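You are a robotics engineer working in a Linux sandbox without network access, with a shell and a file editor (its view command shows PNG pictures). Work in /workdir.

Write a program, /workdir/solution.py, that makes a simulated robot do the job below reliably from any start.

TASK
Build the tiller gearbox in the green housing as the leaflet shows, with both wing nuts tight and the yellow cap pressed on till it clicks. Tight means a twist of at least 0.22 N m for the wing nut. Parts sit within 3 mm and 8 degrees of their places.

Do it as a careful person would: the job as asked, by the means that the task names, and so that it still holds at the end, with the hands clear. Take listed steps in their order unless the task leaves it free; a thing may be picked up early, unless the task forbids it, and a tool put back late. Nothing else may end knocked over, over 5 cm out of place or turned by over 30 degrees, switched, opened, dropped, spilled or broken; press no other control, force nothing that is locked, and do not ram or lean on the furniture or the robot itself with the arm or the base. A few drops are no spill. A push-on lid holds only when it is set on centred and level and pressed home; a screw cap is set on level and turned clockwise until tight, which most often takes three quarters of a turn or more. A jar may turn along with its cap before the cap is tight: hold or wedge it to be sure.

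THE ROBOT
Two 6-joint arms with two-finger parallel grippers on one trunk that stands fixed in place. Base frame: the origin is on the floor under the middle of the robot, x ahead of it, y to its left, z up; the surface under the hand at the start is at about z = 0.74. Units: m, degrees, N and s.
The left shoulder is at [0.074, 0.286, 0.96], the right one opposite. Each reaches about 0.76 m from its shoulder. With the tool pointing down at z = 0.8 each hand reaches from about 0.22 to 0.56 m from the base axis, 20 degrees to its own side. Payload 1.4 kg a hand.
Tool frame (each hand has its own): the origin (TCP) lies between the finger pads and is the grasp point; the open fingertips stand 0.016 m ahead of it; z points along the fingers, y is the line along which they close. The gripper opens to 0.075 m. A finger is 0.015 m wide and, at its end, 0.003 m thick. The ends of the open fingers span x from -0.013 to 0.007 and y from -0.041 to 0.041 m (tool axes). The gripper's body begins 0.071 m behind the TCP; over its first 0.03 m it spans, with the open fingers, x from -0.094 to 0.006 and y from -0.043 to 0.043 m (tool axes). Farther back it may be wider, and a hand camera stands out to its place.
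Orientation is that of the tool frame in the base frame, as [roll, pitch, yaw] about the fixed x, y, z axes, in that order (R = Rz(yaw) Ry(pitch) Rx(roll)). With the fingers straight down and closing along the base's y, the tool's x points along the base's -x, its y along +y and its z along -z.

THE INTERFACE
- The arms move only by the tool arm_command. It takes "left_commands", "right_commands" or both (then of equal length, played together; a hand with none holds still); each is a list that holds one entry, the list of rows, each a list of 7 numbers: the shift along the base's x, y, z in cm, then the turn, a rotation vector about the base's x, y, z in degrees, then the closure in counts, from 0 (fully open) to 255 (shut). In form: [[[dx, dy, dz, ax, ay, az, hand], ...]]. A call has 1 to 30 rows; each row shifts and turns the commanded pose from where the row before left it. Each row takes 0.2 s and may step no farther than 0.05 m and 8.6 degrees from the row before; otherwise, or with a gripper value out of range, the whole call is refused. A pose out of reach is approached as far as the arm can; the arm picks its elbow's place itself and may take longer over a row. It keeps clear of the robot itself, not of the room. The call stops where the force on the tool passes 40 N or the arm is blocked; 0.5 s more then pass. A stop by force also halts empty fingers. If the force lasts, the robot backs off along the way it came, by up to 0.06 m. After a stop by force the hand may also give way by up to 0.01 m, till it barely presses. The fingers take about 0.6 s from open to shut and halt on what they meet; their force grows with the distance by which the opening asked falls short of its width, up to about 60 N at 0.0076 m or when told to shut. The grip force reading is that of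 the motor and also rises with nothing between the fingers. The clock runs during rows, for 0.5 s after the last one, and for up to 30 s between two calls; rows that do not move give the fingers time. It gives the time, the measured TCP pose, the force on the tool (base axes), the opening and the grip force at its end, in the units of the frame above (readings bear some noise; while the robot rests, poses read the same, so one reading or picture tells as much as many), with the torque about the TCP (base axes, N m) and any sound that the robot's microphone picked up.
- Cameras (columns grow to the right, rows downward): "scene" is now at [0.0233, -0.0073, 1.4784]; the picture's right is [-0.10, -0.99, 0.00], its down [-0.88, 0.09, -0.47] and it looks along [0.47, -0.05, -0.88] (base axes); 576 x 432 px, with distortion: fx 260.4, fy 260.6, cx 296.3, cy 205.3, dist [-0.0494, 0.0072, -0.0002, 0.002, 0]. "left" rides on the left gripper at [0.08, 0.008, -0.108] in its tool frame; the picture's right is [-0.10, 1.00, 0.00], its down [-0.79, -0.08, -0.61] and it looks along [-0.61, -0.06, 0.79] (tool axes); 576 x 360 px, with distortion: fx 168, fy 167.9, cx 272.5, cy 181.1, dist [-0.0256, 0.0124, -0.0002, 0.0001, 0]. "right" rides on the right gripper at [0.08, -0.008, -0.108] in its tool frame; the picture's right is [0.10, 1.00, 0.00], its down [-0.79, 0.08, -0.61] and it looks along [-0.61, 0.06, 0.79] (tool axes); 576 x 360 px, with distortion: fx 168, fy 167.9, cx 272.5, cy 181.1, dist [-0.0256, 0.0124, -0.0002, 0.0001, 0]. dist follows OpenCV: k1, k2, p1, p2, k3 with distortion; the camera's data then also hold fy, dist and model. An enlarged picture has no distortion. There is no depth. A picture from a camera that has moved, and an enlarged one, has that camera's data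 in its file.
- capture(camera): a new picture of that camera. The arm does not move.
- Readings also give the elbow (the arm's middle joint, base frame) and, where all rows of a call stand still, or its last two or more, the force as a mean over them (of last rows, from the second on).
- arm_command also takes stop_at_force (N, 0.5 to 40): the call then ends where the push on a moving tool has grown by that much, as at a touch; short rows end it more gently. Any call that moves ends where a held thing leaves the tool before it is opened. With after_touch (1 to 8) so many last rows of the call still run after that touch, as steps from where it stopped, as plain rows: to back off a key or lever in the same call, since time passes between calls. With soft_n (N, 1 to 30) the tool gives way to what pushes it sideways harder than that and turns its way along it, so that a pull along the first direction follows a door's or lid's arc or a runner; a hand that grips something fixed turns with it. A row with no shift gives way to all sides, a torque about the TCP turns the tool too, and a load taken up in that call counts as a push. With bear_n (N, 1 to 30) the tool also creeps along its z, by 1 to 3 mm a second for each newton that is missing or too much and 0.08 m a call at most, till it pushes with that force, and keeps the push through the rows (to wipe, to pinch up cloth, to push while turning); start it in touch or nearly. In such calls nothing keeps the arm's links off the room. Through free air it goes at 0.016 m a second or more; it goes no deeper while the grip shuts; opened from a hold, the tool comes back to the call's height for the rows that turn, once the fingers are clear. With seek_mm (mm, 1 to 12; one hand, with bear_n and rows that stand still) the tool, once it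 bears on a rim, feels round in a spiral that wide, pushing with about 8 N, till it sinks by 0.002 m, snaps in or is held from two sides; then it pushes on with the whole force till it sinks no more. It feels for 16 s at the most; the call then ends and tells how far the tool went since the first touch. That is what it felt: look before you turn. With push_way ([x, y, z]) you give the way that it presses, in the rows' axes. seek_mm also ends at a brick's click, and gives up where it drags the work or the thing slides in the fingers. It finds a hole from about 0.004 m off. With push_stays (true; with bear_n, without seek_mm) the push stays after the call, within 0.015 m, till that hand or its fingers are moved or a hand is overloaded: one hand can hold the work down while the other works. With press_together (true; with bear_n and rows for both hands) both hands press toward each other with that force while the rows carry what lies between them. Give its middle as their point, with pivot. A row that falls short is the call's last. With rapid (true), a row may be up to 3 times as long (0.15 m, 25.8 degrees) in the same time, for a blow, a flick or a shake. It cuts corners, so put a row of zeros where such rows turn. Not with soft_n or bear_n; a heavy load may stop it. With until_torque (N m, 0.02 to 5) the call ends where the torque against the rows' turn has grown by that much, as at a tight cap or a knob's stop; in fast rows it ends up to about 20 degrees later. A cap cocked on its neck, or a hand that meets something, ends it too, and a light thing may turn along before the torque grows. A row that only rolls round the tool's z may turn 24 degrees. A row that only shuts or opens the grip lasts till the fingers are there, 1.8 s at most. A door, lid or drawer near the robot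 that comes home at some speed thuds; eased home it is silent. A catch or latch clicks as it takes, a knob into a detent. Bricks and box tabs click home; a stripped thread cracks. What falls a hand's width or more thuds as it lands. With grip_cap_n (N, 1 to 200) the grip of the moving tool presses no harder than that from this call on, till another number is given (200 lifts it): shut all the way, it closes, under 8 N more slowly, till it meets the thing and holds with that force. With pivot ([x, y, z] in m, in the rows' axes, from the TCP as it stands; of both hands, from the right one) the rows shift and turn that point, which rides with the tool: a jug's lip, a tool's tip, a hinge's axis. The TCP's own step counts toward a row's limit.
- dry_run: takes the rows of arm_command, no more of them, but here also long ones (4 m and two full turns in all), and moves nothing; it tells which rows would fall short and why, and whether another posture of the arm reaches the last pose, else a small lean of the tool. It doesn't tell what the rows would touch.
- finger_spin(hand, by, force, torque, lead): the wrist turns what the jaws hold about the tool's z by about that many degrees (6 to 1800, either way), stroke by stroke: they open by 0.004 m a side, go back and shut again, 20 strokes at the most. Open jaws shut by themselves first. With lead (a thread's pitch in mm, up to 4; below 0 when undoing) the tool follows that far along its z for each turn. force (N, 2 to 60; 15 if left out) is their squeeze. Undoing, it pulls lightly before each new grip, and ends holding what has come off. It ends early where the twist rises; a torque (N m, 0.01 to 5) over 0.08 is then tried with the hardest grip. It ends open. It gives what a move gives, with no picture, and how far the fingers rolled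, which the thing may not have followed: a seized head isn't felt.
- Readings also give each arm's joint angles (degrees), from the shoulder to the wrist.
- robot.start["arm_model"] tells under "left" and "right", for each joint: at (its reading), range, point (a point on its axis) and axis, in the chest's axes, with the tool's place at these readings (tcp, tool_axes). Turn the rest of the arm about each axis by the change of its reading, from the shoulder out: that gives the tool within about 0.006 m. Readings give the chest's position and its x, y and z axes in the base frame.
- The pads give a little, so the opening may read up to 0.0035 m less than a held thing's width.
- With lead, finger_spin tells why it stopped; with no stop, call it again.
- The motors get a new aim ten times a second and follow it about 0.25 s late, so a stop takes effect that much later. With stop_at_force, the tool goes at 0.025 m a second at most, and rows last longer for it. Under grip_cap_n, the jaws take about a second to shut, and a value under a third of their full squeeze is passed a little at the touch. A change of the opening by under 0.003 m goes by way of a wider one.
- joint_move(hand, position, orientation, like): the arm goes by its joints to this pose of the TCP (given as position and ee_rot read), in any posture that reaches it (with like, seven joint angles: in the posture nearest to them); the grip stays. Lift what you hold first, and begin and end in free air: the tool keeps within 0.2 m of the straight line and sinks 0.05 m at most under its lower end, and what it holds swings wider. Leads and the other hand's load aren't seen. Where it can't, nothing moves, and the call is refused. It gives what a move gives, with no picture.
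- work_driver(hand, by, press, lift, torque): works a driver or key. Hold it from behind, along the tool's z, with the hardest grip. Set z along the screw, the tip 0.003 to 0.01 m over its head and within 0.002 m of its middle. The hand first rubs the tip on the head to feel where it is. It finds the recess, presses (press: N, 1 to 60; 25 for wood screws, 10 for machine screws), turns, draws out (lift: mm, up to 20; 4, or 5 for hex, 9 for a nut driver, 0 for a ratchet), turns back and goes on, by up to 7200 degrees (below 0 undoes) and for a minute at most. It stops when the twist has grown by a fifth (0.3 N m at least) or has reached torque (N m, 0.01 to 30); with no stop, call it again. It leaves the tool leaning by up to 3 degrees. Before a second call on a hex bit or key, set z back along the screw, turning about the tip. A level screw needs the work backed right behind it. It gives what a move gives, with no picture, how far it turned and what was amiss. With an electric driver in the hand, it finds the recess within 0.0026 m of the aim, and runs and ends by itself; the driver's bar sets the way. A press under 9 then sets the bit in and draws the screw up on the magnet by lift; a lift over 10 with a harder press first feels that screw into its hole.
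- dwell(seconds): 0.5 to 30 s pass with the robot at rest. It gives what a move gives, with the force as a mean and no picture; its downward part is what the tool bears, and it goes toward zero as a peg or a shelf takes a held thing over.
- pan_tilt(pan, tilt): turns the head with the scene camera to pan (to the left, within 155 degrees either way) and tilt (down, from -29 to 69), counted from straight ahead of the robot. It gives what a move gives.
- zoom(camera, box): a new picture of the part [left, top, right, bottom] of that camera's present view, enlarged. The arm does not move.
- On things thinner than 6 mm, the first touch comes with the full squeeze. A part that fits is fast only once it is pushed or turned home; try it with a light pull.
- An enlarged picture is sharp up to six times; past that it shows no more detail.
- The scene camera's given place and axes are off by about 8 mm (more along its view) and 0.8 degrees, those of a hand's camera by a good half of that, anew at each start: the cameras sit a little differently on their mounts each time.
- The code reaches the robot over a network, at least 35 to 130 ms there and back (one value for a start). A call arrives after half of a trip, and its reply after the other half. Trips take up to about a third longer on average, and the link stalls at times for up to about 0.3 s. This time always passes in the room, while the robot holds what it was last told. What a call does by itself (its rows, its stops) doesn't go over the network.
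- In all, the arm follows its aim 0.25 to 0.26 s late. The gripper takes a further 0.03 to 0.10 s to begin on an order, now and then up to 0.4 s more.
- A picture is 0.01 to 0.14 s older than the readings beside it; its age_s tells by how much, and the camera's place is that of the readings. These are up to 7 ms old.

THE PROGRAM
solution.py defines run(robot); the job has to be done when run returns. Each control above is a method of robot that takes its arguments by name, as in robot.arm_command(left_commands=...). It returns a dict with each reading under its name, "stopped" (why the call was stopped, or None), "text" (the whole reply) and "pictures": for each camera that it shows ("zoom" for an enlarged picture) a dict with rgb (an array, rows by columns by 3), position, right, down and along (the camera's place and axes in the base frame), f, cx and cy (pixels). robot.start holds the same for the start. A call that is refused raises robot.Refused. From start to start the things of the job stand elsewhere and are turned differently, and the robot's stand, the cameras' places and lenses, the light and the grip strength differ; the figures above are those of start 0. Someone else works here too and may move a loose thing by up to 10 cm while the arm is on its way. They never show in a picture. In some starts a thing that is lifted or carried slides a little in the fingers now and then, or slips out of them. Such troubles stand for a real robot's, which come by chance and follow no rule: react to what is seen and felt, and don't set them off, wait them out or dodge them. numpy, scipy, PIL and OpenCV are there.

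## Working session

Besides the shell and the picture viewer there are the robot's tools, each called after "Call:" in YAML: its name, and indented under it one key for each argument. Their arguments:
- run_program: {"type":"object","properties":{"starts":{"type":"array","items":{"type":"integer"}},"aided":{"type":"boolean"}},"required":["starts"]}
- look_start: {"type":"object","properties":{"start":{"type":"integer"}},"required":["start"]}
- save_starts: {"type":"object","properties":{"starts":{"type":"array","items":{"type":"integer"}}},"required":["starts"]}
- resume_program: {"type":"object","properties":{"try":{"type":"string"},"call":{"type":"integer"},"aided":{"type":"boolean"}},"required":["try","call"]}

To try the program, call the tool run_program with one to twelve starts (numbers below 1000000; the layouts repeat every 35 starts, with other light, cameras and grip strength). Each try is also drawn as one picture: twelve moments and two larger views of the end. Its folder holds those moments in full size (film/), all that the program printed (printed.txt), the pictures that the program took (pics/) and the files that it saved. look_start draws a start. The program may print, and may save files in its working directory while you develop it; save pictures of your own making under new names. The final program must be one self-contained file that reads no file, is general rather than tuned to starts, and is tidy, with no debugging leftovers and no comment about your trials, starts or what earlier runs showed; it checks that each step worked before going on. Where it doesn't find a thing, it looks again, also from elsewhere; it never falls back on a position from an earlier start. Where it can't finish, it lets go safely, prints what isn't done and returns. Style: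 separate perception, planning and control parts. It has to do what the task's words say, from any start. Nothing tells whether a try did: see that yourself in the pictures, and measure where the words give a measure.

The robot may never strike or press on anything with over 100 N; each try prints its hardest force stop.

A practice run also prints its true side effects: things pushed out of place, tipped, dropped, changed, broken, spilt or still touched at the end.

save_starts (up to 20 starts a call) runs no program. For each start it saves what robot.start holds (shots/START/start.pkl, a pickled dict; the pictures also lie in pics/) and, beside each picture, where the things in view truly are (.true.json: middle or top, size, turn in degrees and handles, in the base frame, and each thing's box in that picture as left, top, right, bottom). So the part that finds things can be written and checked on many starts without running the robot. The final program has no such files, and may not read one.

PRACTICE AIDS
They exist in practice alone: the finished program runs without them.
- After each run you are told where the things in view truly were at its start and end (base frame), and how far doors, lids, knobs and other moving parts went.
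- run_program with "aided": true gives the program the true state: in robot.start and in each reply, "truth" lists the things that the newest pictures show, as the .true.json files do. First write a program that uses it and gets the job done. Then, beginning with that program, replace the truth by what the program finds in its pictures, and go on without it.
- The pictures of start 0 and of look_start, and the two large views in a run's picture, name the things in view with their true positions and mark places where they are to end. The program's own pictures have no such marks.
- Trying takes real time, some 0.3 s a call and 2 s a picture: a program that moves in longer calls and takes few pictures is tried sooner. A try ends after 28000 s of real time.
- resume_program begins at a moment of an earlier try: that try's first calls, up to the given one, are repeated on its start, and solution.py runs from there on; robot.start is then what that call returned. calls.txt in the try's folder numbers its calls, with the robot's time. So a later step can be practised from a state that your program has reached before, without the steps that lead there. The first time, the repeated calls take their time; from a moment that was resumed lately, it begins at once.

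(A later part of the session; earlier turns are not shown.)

```bash
cd /workdir; cat src/e_scene.py; cat src/c_parts.py src/c_seats.py
```

```text
# ======================================================================================
# Perception: what lies where
# ======================================================================================

class Thing:
    """Something on the bench. Parts have a kind, and the eye from which they were found; `seat` is set once they are built in."""

    def __init__(self, shape, T, kind=None, score=1.0, eye=None):
        self.shape, self.T, self.kind, self.score, self.eye = shape, T, kind, score, eye
        self.seat = None

    @property
    def middle(self):
        return apply(self.T, self.shape.middle)

    @property
    def tilt(self):
        return angle_between(self.T[:3, 2], UP)

    @property
    def weight(self):
        """How much of a picture a part explains."""
        return (self.score / self.kind.sure - 0.6) * np.sqrt(self.shape.reach)

    def overlaps(self, other):
        near = self.kind is not GASKET and np.linalg.norm(other.middle - self.middle) < 0.009
        return near or clearance(apply(other.T, other.kind.skin), [self], floor=0) < -2.5 * MM

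    def box(self, margin=0.0):
        """The lowest and the highest corner of an upright box round the thing."""
        half = np.abs(self.T[:3, :3]) @ np.r_[self.shape.extent, (self.shape.top - self.shape.bottom) / 2] + margin
        return self.middle - half, self.middle + half


def clearance(points, things, room=0.0, enough=0.012, floor=TABLE_Z):
    """How far each set of points stays from the table and from things, less the room each point needs."""
    least, reach = np.minimum(points[..., 2] - floor - room, enough), enough + np.max(room)
    x, y, z = flat = np.ascontiguousarray(np.moveaxis(points, -1, 0))
    span = flat.reshape(3, -1).min(1, initial=9), flat.reshape(3, -1).max(1, initial=-9)
    for thing in things:
        low, high = thing.box(reach)
        if (low < span[1]).all() and (high > span[0]).all():
            near = np.nonzero((z < high[2]) & (x > low[0]) & (x < high[0]) & (y > low[1]) & (y < high[1]))
            distance = thing.shape.distance(apply(inv(thing.T), points[near]), reach)
            least[near] = np.minimum(least[near], distance - np.broadcast_to(room, least.shape)[near])
    return least.min(-1)


def seeds(view, things):
    """Pixels at which something shows that is none of the known things, each with its strength."""
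    scale = view.scale_at(view.on_level(view.size / 2, TABLE_Z)) * MM
    small = view.reduced(round(scale / 1.6, 1))
    scale *= small.f / view.f
    free = np.ones(small.rgb.shape[:2], np.uint8)
    for thing in things:
        for u, v in small.edges_of(thing.shape, thing.T, thing.T)[1]:
            cv2.circle(free, (round(u), round(v)), round(2.5 * scale), 0, -1)
        for s in thing.shape.solids:
            if not s.half.any() or thing.shape in (COVER.shape, LEAFLET):
                rims = np.vstack([s.rim(s.r + 2 * MM, z, 5 * MM)[0] for z in (s.z0, s.z1)])
                cv2.fillConvexPoly(free, cv2.convexHull(small.project(apply(thing.T, rims)).astype(np.int32)), 0)
    for shape, T in view.blockers:
        if isinstance(shape, Gripper):
            for points in shape.corners:
                cv2.fillConvexPoly(free, cv2.convexHull(small.project(apply(T, points)).astype(np.int32)), 0)
    free = cv2.erode(free, np.ones((3, 3)))
    xx, xy, yy = (cv2.GaussianBlur((a * b).sum(2) * free, (0, 0), 4 * scale)
                  for a, b in ((small.gx, small.gx), (small.gx, small.gy), (small.gy, small.gy)))
    corner = np.sqrt(np.maximum(xx + yy - np.hypot(xx - yy, 2 * xy), 0) / 2)
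    peaks = np.argwhere((corner == ndimage.maximum_filter(corner, round(22 * scale))) & (corner > 3.3))
    return [(corner[v, u], (np.array([u, v]) + 0.5) * view.f / small.f - 0.5) for v, u in peaks]


def attitudes(kind, tilt):
    """The orientations to try for a part whose axis leans by tilt."""
    level = tilt in (0, 180)
    step = np.degrees((4.5 if kind.plain is kind.shape else 8) * MM / kind.shape.reach)
    headings = [0] if level else np.arange(0, 180 if kind is DOWEL and tilt == 90 else 360, step)
    spins = [0] if kind.period < 90 else np.arange(0, kind.period, step) if level else (0, 90)
    return [turn(UP, a) @ turn([0, 1, 0], tilt) @ turn(UP, spin) for a in headings for spin in spins]


def fit_part(views, kind, T, sigma, but=None, spans=(4, 3, 2)):
    """Refine a part's pose. A gear is tried at several turns of its teeth, a dowel also beside its misleading gleam."""
    starts = [T]
    if kind is DOWEL:
        middle = apply(T, kind.shape.middle)
        side = unit(np.cross(T[:3, 2], middle - views[0].eye))
        starts += [shifted(turned_about(T, middle, turn(UP, a)), d * MM * side) for a in (-8, 8) for d in (-2.5, 0, 2.5)]
    elif kind.plain is not kind.shape:
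        starts += [T @ spun(k * kind.period / 3) for k in (1, 2)]
    return max((refine(views, kind.shape, start, sigma, spans, but=but) for start in starts), key=lambda fit: fit.score)


def find_part(view, kind, guesses, within, sigma, but=None, keep=3, normal=UP):
    """Search a picture for a part round guessed poses: first in a coarse copy, then in full detail."""
    scale = view.scale_at(guesses[0][:3, 3]) * MM
    small = view.reduced(round(scale / (1.9 if kind.plain is kind.shape else 0.75), 1))
    fit = locate(small, kind.plain, guesses, within, sigma, keep, normal, but)
    if fit.score < 0.25 or small is view and kind is not DOWEL:
        return fit
    return fit_part([view], kind, fit.T, sigma, but, (int(np.clip(1.5 * view.f / small.f, 4, 8)), 3, 2))


def follow_part(view, kind, T, within, sigma):
    """Find a part that is at or near a known pose, and try it nearer and farther along the line of sight."""
    view = view.reduced(round(view.scale_at(T[:3, 3]) * MM / 4.2, 1))
    fit = fit_part([view], kind, T, sigma, spans=(8, 5, 3, 2))
    if fit.score < 0.58:
        fit = max(fit, find_part(view, kind, [T], within, sigma), key=lambda f: f.score)
    sight = unit(apply(fit.T, kind.shape.middle) - view.eye)
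    others = [refine([view], kind.shape, shifted(fit.T, sight * d * MM), sigma, (2, 2), fit.T) for d in (-2.5, 2.5)]
    return max([fit] + others, key=lambda f: f.score)


def depth_blur(view, kind, T):
    """The line of sight to a part, scaled to how far off its distance may be, which a picture tells only by its size."""
    return (apply(T, kind.shape.middle) - view.eye) * 0.2 * MM / kind.shape.extent.max()


def small_wheel(view, T):
    """The double gear's pose, turned so that it tells how the teeth of its small wheel stand."""
    fits = [refine([view], DOUBLE_TOP, T @ spun(spin), freedom((0.5, 0.5, 0.5), (1, 1, 6)), (4, 3, 2))
            for spin in np.arange(6) * 60 / 14]
    LOG("small wheel", [round(f.score, 2) for f in fits], fits[0].count)
    return max(fits, key=lambda f: f.score).T


class Bench:
    """All that is known to be on the bench."""

    FLAT = freedom((10, 10, 0.2), (0.1, 0.1, 3))

    def __init__(self, housing):
        self.housing = Thing(HOUSING, housing)
        self.fixed, self.parts, self.failures = [self.housing], [], []
        self.walls = [Thing(shape, housing @ pose(at)) for shape, at in
                      ((SIDE_WALL, (0.76, 0, 0)), (BACK_WALL, (0, 0.54, 0)), (STOCK, (0, 0.385, 0)))]

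    @property
    def things(self):
        return self.fixed + self.parts

    @property
    def loose(self):
        return [part for part in self.parts if not part.seat]

    def assembly(self):
        """The housing with all that is built into it, in the housing's frame."""
        built = [(part.kind, inv(self.housing.T) @ part.T) for part in self.parts if part.seat]
        return Group([(HOUSING, np.eye(4))] + [(kind.shape, T) for kind, T in built if kind in LARGE_KINDS],
                     [(kind.shape, T) for kind, T in built if kind not in LARGE_KINDS])

    def missing(self, kind):
        return kind.count - sum(part.kind is kind for part in self.parts)

    def forget(self, part):
        """Drop a part that was not where it was thought to be; what is seen there again is trusted less."""
        if part in self.parts:
            self.parts.remove(part)
            self.failures.append(part.middle)

    def filled(self, seat):
        return any(part.seat is seat for part in self.parts)

    def furnish(self, view, but=()):
        """Tell a view what may hide things in it."""
        view.blockers = [b for b in view.blockers if isinstance(b[0], Gripper)]
        view.blockers += [(thing.shape, thing.T) for thing in self.things if thing not in but]
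        return view

    def on_bench(self, point):
        x, y = apply(inv(self.housing.T), point)[:2]
        return -0.56 < x < 0.62 and -0.3 < y < 0.28 and point[0] > (0.14 if abs(point[1]) < 0.44 else 0.21)

    def hiding_places(self, finds, spots, thorough):
        """Where to look from close by: at doubtful finds, behind the housing, at some spots, and then all over."""
        behind = list(apply(self.housing.T, [(x, 0.07, 0.01) for x in (-0.07, 0.07)]))
        rows = [(x, y, TABLE_Z) for x in ((0.2, 0.37, 0.54, 0.68) if thorough else (0.2,)) for y in np.arange(0.25, -0.6, -0.2)]
        places = []
        for point in finds[:6] + behind + spots[:4] + list(np.array(rows)):
            if all(np.linalg.norm(point - other) > 0.07 for other in places):
                places.append(point)
        return places

    def rested(self, kind, T, view):
        """The pose slid along the line of sight until the part rests on something; None if it cannot be there."""
        points = apply(T, kind.skin)
        inward = (points.mean(0) - points) * [1, 1, 0]
        points += inward * np.minimum(2 * MM / np.linalg.norm(inward, axis=1, keepdims=True).clip(1e-6), 0.3)
        sight = view.eye - points.mean(0)
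        for height in np.arange(0, 80, 1.5) * MM:
            shift = sight / sight[2] * (TABLE_Z + height - points[:, 2].min())
            if clearance(points + shift, self.things) > -1.2 * MM and view.sees(points + shift + 3 * MM * unit(sight)).mean() > 0.25:
                on_leaflet = clearance(points + shift, [t for t in self.fixed if t.shape is LEAFLET], floor=0) < 4 * MM
                return None if on_leaflet else shifted(T, shift)
        return None

    def steady(self, kind, T):
        """Whether a part's middle lies over the points on which it rests."""
        points = apply(T, kind.skin)
        resting = points[clearance(points[:, None], self.things) < 0.8 * MM + 0.08 * kind.shape.reach] - apply(T, kind.shape.middle)
        sides = np.array([turn(UP, angle)[0] for angle in range(0, 360, 30)])
        return (resting @ sides.T).max(0, initial=-1).min() > -0.12 * kind.shape.reach

    def try_seed(self, view, kind, pixel, tilt):
        """The part of one kind that best explains a spot in a picture, or None."""
        (u, v), n = pixel.astype(int), int(0.016 * view.scale_at(view.on_level(pixel, TABLE_Z)))
        if view.paint(kind.shape.yellow)[max(v - n, 0):v + n, max(u - n, 0):u + n].mean() < 0.008:
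            return None
        guesses = []
        for R in attitudes(kind, tilt):
            height = -((kind.skin - kind.shape.middle) @ R[2]).min()
            guesses.append(pose(view.on_level(pixel, TABLE_Z + 4 * MM + height) - R @ kind.shape.middle, R))
        lean = 1.5 if tilt in (0, 90, 180) else 10
        sigma = freedom((8, 8, 3), (lean, lean, 10))
        fit = find_part(view, kind, guesses, kind.shape.reach + 3 * MM, sigma, keep=3 if len(guesses) == 1 else 5)
        T = self.rested(kind, fit.T, view) if fit.score > 0.25 else None
        if T is None:
            return None
        fit = refine([view], kind.shape, T, sigma / 3, (3, 2))
        shown = fit.count / len(kind.shape.edges(apply(inv(fit.T), view.eye))[0])
        failures = sum(np.linalg.norm(place - apply(T, kind.shape.middle)) < 0.015 for place in self.failures)
        trust = min(1.0, 0.45 + shown) * (0.95 if tilt else 1) * (1 if self.steady(kind, T) else 0.7) * 0.8 ** failures
        return Thing(kind.shape, T, kind, fit.score * trust, view.eye)

    def open_seeds(self, views):
        """The unexplained spots on the bench, strongest first, each in the picture that shows it best."""
        found = []
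        for view in views:
            for strength, pixel in seeds(self.furnish(view), self.things):
                point = view.on_level(pixel, TABLE_Z + 0.02)
                offsets = [np.abs(v.project(point) / v.size - 0.5).max() for v in views]
                if self.on_bench(point) and np.abs(pixel / view.size - 0.5).max() < max(min(offsets) + 0.01, 0.3):
                    found.append((strength, view, pixel))
        return [seed[1:] for seed in sorted(found, key=lambda seed: -seed[0])]

    def mistaken(self, part):
        """Whether what looks like a dowel lines up with a stud, a bolt, or the bore or shaft of another part."""
        if part.kind is not DOWEL:
            return False
        decoys = [apply(self.housing.T, DECOYS)]
        decoys += [apply(other.T, np.linspace(0, other.shape.top, 15)[:, None] * UP) for other in self.parts if other.kind in SMALL_KINDS]
        rays = [unit(point - part.eye) for point in apply(part.T, [(0, 0, 0.012), (0, 0, 0.024)])]
        return min(np.linalg.norm(np.cross(np.vstack(decoys) - part.eye, ray), axis=1).min() for ray in rays) < 6.5 * MM

    def add(self, part, share):
        """Take a missing part for real if it scores that share of a sure find and outweighs what it overlaps."""
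        if part not in self.parts and part.score > share * part.kind.sure and self.missing(part.kind) > 0 and not self.mistaken(part):
            rivals = [other for other in self.parts if other.overlaps(part)]
            if all(not other.seat and other.weight < 0.8 * part.weight for other in rivals):
                self.parts = [other for other in self.parts if other not in rivals] + [part]
        return part in self.parts

    def detect(self, views):
        """Add the small parts that the pictures clearly show, upright ones first; returns those that they may show."""
        doubtful, views = [], [self.furnish(view).for_parts([thing for thing in self.things if thing not in self.loose]) for view in views]
        for upright in (True, False):
            for view, pixel in self.open_seeds(views):
                spot = view.on_level(pixel, TABLE_Z + 0.012)
                if any(clearance(spot[None], [part], floor=0) < 4 * MM for part in self.loose if part.kind in SMALL_KINDS):
                    continue
                found = [self.try_seed(self.furnish(view), kind, pixel, tilt) for kind in SMALL_KINDS
                         if self.missing(kind) > 0 for tilt in ((0,) if upright else kind.tilts)]
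                found = sorted(filter(None, found), key=lambda part: -part.weight)
                if found and not self.add(found[0], 1):
                    doubtful += [part for part in found if part.score > 0.65 * part.kind.sure]
        return sorted((part for part in doubtful if not self.mistaken(part)), key=lambda part: -part.weight)
< truncated lines 271-286 >
...), 0.33) for view in views]
        for view, point, within in searches:
            self.furnish(view)
            fit = locate(view, kind.shape, [pose(point, R) for R in attitudes(kind, 0)], within,
                         freedom((10, 10, 2), (4, 4, 5)), keep=4, normal=UP)
            flipped = refine([view], kind.shape, fit.T @ spun(180), freedom((10, 10, 2), (4, 4, 5)))
            fit = max(fit, flipped, key=lambda f: f.score)
            T = self.rested(kind, fit.T, view) if fit.score > 0.5 and fit.count > 200 else None
            if T is not None and np.linalg.norm(T[:2, 3] - self.housing.T[:2, 3]) > 0.01:
                return self.parts.append(Thing(kind.shape, T, kind, fit.score))


class Survey:
    """Finds out with the scene camera what is on the bench."""

    TILES = [(x, y, TABLE_Z + 0.01) for x in (0.25, 0.44, 0.65) for y in (0.44, 0.21, -0.02, -0.25, -0.48)]

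    def __init__(self, head):
        self.head = head
        self.bench = bench = Bench(self.find_housing())
        housing, (left, right) = bench.housing.T, self.wide_views()
        for shape, view, at in ((BOARD, right, (0.286, -0.015, 0)), (RACK, left, (-0.3, -0.12, 0))):
            fit = locate(view, shape, [housing @ pose(at) @ spun(a) for a in (-3, 0, 3)], 0.12, bench.FLAT, normal=UP)
            bench.fixed += [Thing(shape, fit.T)] if fit.score > 0.3 else []
        leaning = pose(rotation=turn([1, 0, 0], 62)) @ pose((0, 0.148, 0))
        guesses = [housing @ pose((0, 0.24, 0), turn(UP, a)) @ leaning for a in range(-12, 13, 2)]
        view = head.look(apply(housing, (0, 0.25, 0.1)), 0.42)
        fit = locate(view, LEAFLET, guesses, 0.25, freedom((10, 10, 1), (2, 2, 3)), normal=UP)
        LOG("housing", housing[:3, 3], "%.1f" % heading(housing[:3, 0]), "leaflet %.2f" % fit.score, apply(inv(housing), fit.T[:3, 3]), len(bench.fixed))
        bench.fixed += [Thing(LEAFLET, fit.T if fit.score > 0.5 else guesses[6]), Thing(ROBOT, pose(TABLE_Z * UP))]

    def find_housing(self):
        for y in (0, 0.2, -0.2):
            middle = np.array([0.43, y, TABLE_Z])
            guesses = [pose(middle, turn(UP, a - 90)) for a in (-8, -4, 0, 4, 8)]
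            fit = locate(self.head.look(middle, 0.3), HOUSING, guesses, 0.2, freedom(10, 2), normal=UP)
            fit = refine([self.head.look(fit.T[:3, 3] + 0.02 * UP, 0.15)], HOUSING, fit.T, freedom(10, 2), (10, 6, 3, 2))
            if fit.score > 0.5:
                return self.head.level(fit.T)
        raise Trouble("the housing is not in sight")

    def wide_views(self):
        return [self.head.look(apply(self.bench.housing.T, (x, 0, 0.01)), 0.36) for x in (-0.25, 0.25)]

    def look_round(self):
        """Find the loose parts anew; returns doubtful finds, and spots that nothing explains."""
        bench = self.bench
        before, bench.parts = bench.loose, [part for part in bench.parts if part.seat]
        wide = self.wide_views() if bench.missing(COVER) else []
        for kind in LARGE_KINDS:
            if bench.missing(kind):
                bench.detect_large(wide, kind)
        tiles = [self.head.look(point, 0.16) for point in self.TILES]
        doubtful = bench.detect(tiles)
        for part in before:
            bench.add(part, 0.65)
        return doubtful, [view.on_level(pixel, TABLE_Z + 0.01) for view, pixel in bench.open_seeds(tiles)]


# The housing's frame lies on the table under its middle, with x from the input shaft to the output shaft.
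PLATE_Z, BOSS_Z, RIM_Z, STUD_Z = 7.9, 27.9, 44.2, 77.9
SHAFT_X = (-50.05, -8.05, 37.95)
STUD_X, DOWEL_Y = 96.0, 55.0
RIM_HALF, RIM_R, RIM_BORE = (47.8, 9.8), 39.1, 30.2
GASKET_THICKNESS = 1.5
BOARD_Z = 9.0


def lugs(z0, z1, stud_bore, dowel_bore, edges):
    solids = []
    for s in (1, -1):
        solids += [Solid(9.8, z0, z1, (s * STUD_X, 0), bore=stud_bore, edges=edges),
                   Solid(9.8, z0, z1, (0, s * DOWEL_Y), bore=dowel_bore, edges=edges),
                   Solid(0.2, z0, z1, (s * 88, 0), (3, 9.6), edges=""),
                   Solid(0.2, z0, z1, (0, s * 47.5), (9.6, 1.8), edges="")]
    return solids


def housing_shape():
    solids = [Solid(RIM_R, 34.4, RIM_Z, half=RIM_HALF, bore=RIM_BORE, edges="tbij"),
              Solid(RIM_R - 3, PLATE_Z, 34.4, half=RIM_HALF, bore=RIM_BORE, edges=""),
              Solid(0.5, 0, PLATE_Z, half=(121.2, 69.0), edges="t")]
    solids += [Solid(13.45, 13, BOSS_Z, (x, 0), bore=9.45, edges="ti") for x in SHAFT_X]
    for s in (1, -1):
        solids += [Solid(3.95, RIM_Z, STUD_Z - 1.5, (s * STUD_X, 0), edges="s"),
                   Solid(2.9, RIM_Z, STUD_Z, (s * STUD_X, 0), edges="t"),
                   Solid(8.9, PLATE_Z, 34.4, (s * STUD_X, 0), edges=""),
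                   Solid(8.9, PLATE_Z, 34.4, (0, s * DOWEL_Y), edges="")]
        solids += [Solid(5.4, PLATE_Z, 12, (s * 111, y), edges="t") for y in (59, -59)]
    return Shape(solids + lugs(34.4, RIM_Z, 0, 5.25, "tbi"), 2.5)


def gasket_shape():
    band = Solid(RIM_R, 0, GASKET_THICKNESS, half=RIM_HALF, bore=RIM_BORE, edges="ti")
    return Shape([band] + lugs(0, GASKET_THICKNESS, 4.5, 5.4, "ti"), 2.0)


def cover_shape():
    solids = [Solid(RIM_R, 0, 5.4, half=RIM_HALF, edges="tb"),
              Solid(34.4, 5.4, 23.1, half=(47.4, 9.35), edges="t"),
              Solid(13.8, 23.1, 43, (SHAFT_X[1], 0), bore=6.55)]
    solids += [Solid(11.4, 23.1, 28.2, (x, 0), bore=6.45, edges="tbi") for x in SHAFT_X[::2]]
    for s in (1, -1):
        solids += [Solid(9.35, 0, 23.2, (s * STUD_X, 0), bore=4.5),
                   Solid(9.8, 0, 5.4, (0, s * DOWEL_Y), bore=5.4, edges="tbi")]
    return Shape(solids, 2.0)


def teeth(count, z0, z1):
    """The edges of a gear's teeth; the first tooth points along x."""
    root, tip = count - 2.8, count + 1.6
    outline = [(turn(UP, 360 * k / count) @ [x, y, 0])[:2] for k in range(count)
               for x, y in ((root, -1.8), (tip, -0.45), (tip, 0.45), (root, 1.8))]
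    return plate_edges(outline + outline[:1], pose((0, 0, z0)), z1 - z0, range(1, 4 * count, 4))


def gear_shape(height, wheels, hub=(), toothed=0):
    """A shaft with wheels given as teeth, bottom and top. The teeth of one wheel are drawn, or all wheels plain."""
    solids = [Solid(5.95, 3.5, height - 3.5, edges="sT"), Solid(3.9, 0, height, edges="tb"),
              Solid(5.95, wheels[-1][2], wheels[-1][2] + 1, edges="b")]
    solids += [Solid(count + 0.6, z0, z1, edges="tbs" if toothed is None else "") for count, z0, z1 in wheels]
    return Shape(solids + list(hub), 1.5, () if toothed is None else teeth(*wheels[toothed]))


def nut_shape():
    wing = [(8, 3.2), (12.1, 4.3), (18.6, 12.7), (17.5, 19), (12, 19), (6.8, 10.9)]
    lines = []
    for angle in (0, 180):
        lines += plate_edges(wing, pose(rotation=turn(UP, angle)) @ pose((0, 1.75, 0), turn([1, 0, 0], 90)), 3.5, (3, 4))
    wings = [Solid(0.1, z0, z1, (s * x, 0), (half, 1.6), edges="") for s in (1, -1)
             for x, half, z0, z1 in ((10, 2.5, 5, 13), (14.8, 2.6, 11.5, 18.9))]
    return Shape([Solid(8, 0, 10.9, bore=4.3)] + wings, 0.8, lines)


def screwed_plate(x, y):
    screws = [Solid(3.7, BOARD_Z, BOARD_Z + 1, (a * (x - 7), b * (y - 7)), edges="t") for a in (1, -1) for b in (1, -1)]
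    return [Solid(0.5, 0, BOARD_Z, half=(x - 0.5, y - 0.5), edges="t")] + screws


def board_shape():
    sleeves = [Solid(13, BOARD_Z, 29, (x, 90.5), bore=6.7) for x in (-95, -15, 85)]
    sleeves += [Solid(12, BOARD_Z, 17, (x, -4.8), bore=5.7) for x in (10, 70)]
    return Shape(screwed_plate(124.7, 134.8) + sleeves, 2.5)


def rack_shape():
    rails = [Solid(0.2, BOARD_Z, 17, (x, 0), (4.3, 59.5), edges="t") for x in (-45, 45)]
    return Shape(screwed_plate(75, 64.8) + rails, 2.5)


# Round steel things on the housing that look like a dowel's end: the studs and the bolts.
DECOYS = np.array([(s * x, y, z) for s in (1, -1) for x, y, z in
                   ((STUD_X, 0, STUD_Z), (STUD_X, 0, STUD_Z - 10), (111, 59, 12), (111, -59, 12))]) * MM
HOUSING, BOARD, RACK = housing_shape(), board_shape(), rack_shape()
LEAFLET = Shape([Solid(0.5, -4, 0, half=(209.5, 148), edges="t")], 5)
ROBOT = Shape([Solid(1, 105, 130, half=(155, 445))] + [Solid(60, 130, 270, (60, y)) for y in (300, -300)], 50)
# The room that the arms leave between a gripper and the robot's plate; the walls and the stock along them.
ROBOT_MARGIN = Shape([Solid(17, 89, 146, half=(155, 445))], 50)
SIDE_WALL, BACK_WALL, STOCK = (Shape([Solid(1, 0, height, half=half)], 200)
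                               for height, half in ((900, (100, 600)), (900, (700, 100)), (130, (700, 100))))


class Kind:
    """A kind of part. Its frame has z along its axis and its origin at the end that is down in the gearbox.

    period: the turn about the axis after which it looks the same, 0 if it is round. tilts: how its axis
    can lean when it rests other than upright. plain: a shape without teeth, to search coarse pictures with.
    sure: the score from which a find is taken for real.
    """

    def __init__(self, name, count, shape, period=0, tilts=(), plain=None, sure=0.53, yellow=False):
        self.name, self.count, self.shape, shape.yellow = name, count, shape, yellow
        self.period, self.tilts, self.plain, self.sure = period, tilts, plain or shape, sure
        self.skin = shape.skin(3 * MM)

    def alike(self, T, reference):
        """Of all poses in which the part looks as it does at T, the one nearest to a reference."""
        spin = spin_between(T, reference)
        return T @ spun(round(spin / self.period) * self.period if self.period else spin)


def gear_kind(name, tilts, *measures):
    return Kind(name, 1, gear_shape(*measures), 360 / measures[1][0][0], tilts, gear_shape(*measures, toothed=None), 0.46)


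DOUBLE_WHEELS = [(30, 20, 30), (14, 30, 44)]
BUSH = Kind("bush", 3, Shape([Solid(12.48, 21, 21.5, bore=7.5, edges="ti"), Solid(12.9, 20.3, 21, bore=7, edges="t"),
                              Solid(12.88, 13.9, 20.3, bore=6.32, edges="bis"), Solid(8.9, 1.2, 13.9, bore=6.32, edges="bs"),
                              Solid(8.0, 0.1, 1.2, bore=6.4, edges="j")], 1.0), tilts=(180, 76, 25), yellow=True)
PINION = gear_kind("input pinion", (66, 99, 80), 81, [(12, 20, 30.2)])
DOUBLE = gear_kind("double gear", (53, 36, 127, 20, 70), 65, DOUBLE_WHEELS)
OUTPUT = gear_kind("output gear", (60, 45, 122, 25, 75), 89, [(32, 34, 44)], [Solid(10, 20, 34, edges="bs")])
DOUBLE_TOP = gear_shape(65, DOUBLE_WHEELS, toothed=1)
DOWEL = Kind("dowel", 2, Shape([Solid(4.97, 2, 22, edges="sTB"), Solid(3.85, 0.1, 23.9, edges="tb")], 0.7), tilts=(90, 60))
GASKET = Kind("gasket", 1, gasket_shape(), 180)
COVER = Kind("cover", 1, cover_shape(), 360)
NUT = Kind("wing nut", 2, nut_shape(), 180, tilts=(180, 110, 30), sure=0.48)
CAP = Kind("cap", 1, Shape([Solid(16.9, 0.3, 10.5, edges="tbs"), Solid(16.2, 10.5, 11.2, edges="t")], 1.0), tilts=(22, 180), yellow=True)
SMALL_KINDS, LARGE_KINDS = (CAP, BUSH, OUTPUT, DOUBLE, PINION, NUT, DOWEL), (GASKET, COVER)


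class Hold:
    """A place where the fingers can take a part, in mm. They close square to the z of `axes` in the part's frame.

    at: the point between the pads. span: how far the touched line runs from there along that z, to both sides.
    pad: how far toward the camera, and how far behind the fingertips, that point lies.
    spins: the headings that the hand may have about that z; any, if empty. spare: the least gap to each open finger.
    """

    def __init__(self, at, width, span, pad, spins=(), cost=0.0, pitches=(-180, 180), axes=np.eye(3), spare=3.5):
        self.at, self.width, self.spins, self.cost = np.array(at) * MM, width * MM, tuple(spins), cost
        self.opening = (width + 2 * spare) * MM
        self.pad, self.pitches, self.axes = np.array([pad[0], 0, TIP_Z - pad[1]]) * MM, pitches, axes
        self.line = self.at + np.outer(np.linspace(-span, span, 7) * MM, axes[:, 2])

    def grips(self, spins, pitches):
        """The tool's pose in the part's frame for each spin and pitch."""
        about = np.array([pose(self.at, self.axes @ turn(UP, spin)) for spin in spins])
        return about[:, None] @ np.array([pose(rotation=tool_rotation(0, pitch)) for pitch in pitches]) @ pose(-self.pad)


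def tip_holds(z, width, span, cost=0.0, **limits):
    """Holds near the ends of the fingers: in the middle, deeper, and toward either corner for a pitched hand."""
    pads = (((0, 3.5), 0), ((-1, 6), 0.2), ((3, 3.5), 0.3), ((-3, 3.5), 0.3), ((-3.5, 2.5), 0.4), ((-3, 8), 0.4))
    return [Hold((0, 0, z), width, span, pad, cost=cost + extra, **limits) for pad, extra in pads]


ALONG_WINGS = np.array([0, 180, 15, 195, -15, 165])
ASKEW_TO_WINGS = np.array([30, 210, -30, 150, 48, 228, -48, 132])
HOLDS = {
    BUSH: tip_holds(18, 25.6, 3) + tip_holds(6, 17.7, 4.5, 1.0),
    PINION: [Hold((0, 0, 66), 11.9, 11, (-3, 10))],
    DOUBLE: [Hold((0, 0, 55), 11.9, 6.5, (-2, 7))] + tip_holds(55, 11.9, 6.5, 0.6)[2:4],
    OUTPUT: [Hold((0, 0, 73), 11.9, 11, (-3, 10))],
    DOWEL: tip_holds(18, 10, 4) + tip_holds(12, 23.8, 2.5, 1.0, spins=(0, 180), axes=turn([1, 0, 0], 90))[:1],
    GASKET: [Hold((x, y, 0.7), 8.9, 0.7, (-0.5, 3.5), (0, 180)) for x in (-28, -21, 21, 28) for y in (44.45, -44.45)],
    COVER: [Hold((SHAFT_X[1], 0, 35), 27.6, 7, (-2, 7))],
    NUT: [*tip_holds(6.5, 16, 4, spins=ALONG_WINGS)[:4],
          *(Hold((0, 0, 12.7), 37.2, 1, pad, ALONG_WINGS + 90, 1.5, (-25, 50)) for pad in ((-2.5, 8), (0, 5.5))),
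          *tip_holds(6.5, 16, 4, 4.0, spins=ASKEW_TO_WINGS, spare=8.5)[:4]],
    CAP: tip_holds(6.5, 34, 4),
}


class Seat:
    """Where a part belongs, in the housing's frame in mm.

    entry: the height of the part's origin at which it first meets the gearbox. drop: how far above its seat it
    may be let go. spins: the turns about its axis that it may have there; any, if None.
    """

    def __init__(self, name, kind, at, entry, drop, spins=None):
        self.name, self.kind, self.spins = name, kind, spins
        self.T, self.travel, self.drop = pose(np.array(at) * MM), (entry - at[2]) * MM, drop * MM


# For a gear: the gear that drives it, and the teeth of the two wheels that meet.
MESHES = {DOUBLE: (PINION, 12, 30), OUTPUT: (DOUBLE, 14, 32)}
COVER_Z = RIM_Z + GASKET_THICKNESS - 0.3
SEATS = [Seat(name + " bush", BUSH, (x, 0, 15.3), BOSS_Z, 4) for name, x in zip(("input", "middle", "output"), SHAFT_X)]
SEATS += [Seat(kind.name, kind, (x, 0, 17.3), 37, 2.5) for kind, x in zip((PINION, DOUBLE, OUTPUT), SHAFT_X)]
SEATS += [Seat(name + " dowel", DOWEL, (0, y, 34.5), RIM_Z, 3.5) for name, y in (("far", DOWEL_Y), ("near", -DOWEL_Y))]
SEATS += [Seat("gasket", GASKET, (0, 0, RIM_Z), STUD_Z, 6, (0, 180)), Seat("cover", COVER, (0, 0, COVER_Z), 88, 2.5, (0,))]
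SEATS += [Seat(name + " wing nut", NUT, (x, 0, COVER_Z + 23), STUD_Z, 0) for name, x in (("left", -STUD_X), ("right", STUD_X))]
SEATS += [Seat("cap", CAP, (SHAFT_X[1], 0, COVER_Z + 34), COVER_Z + 43, 4.5)]
```

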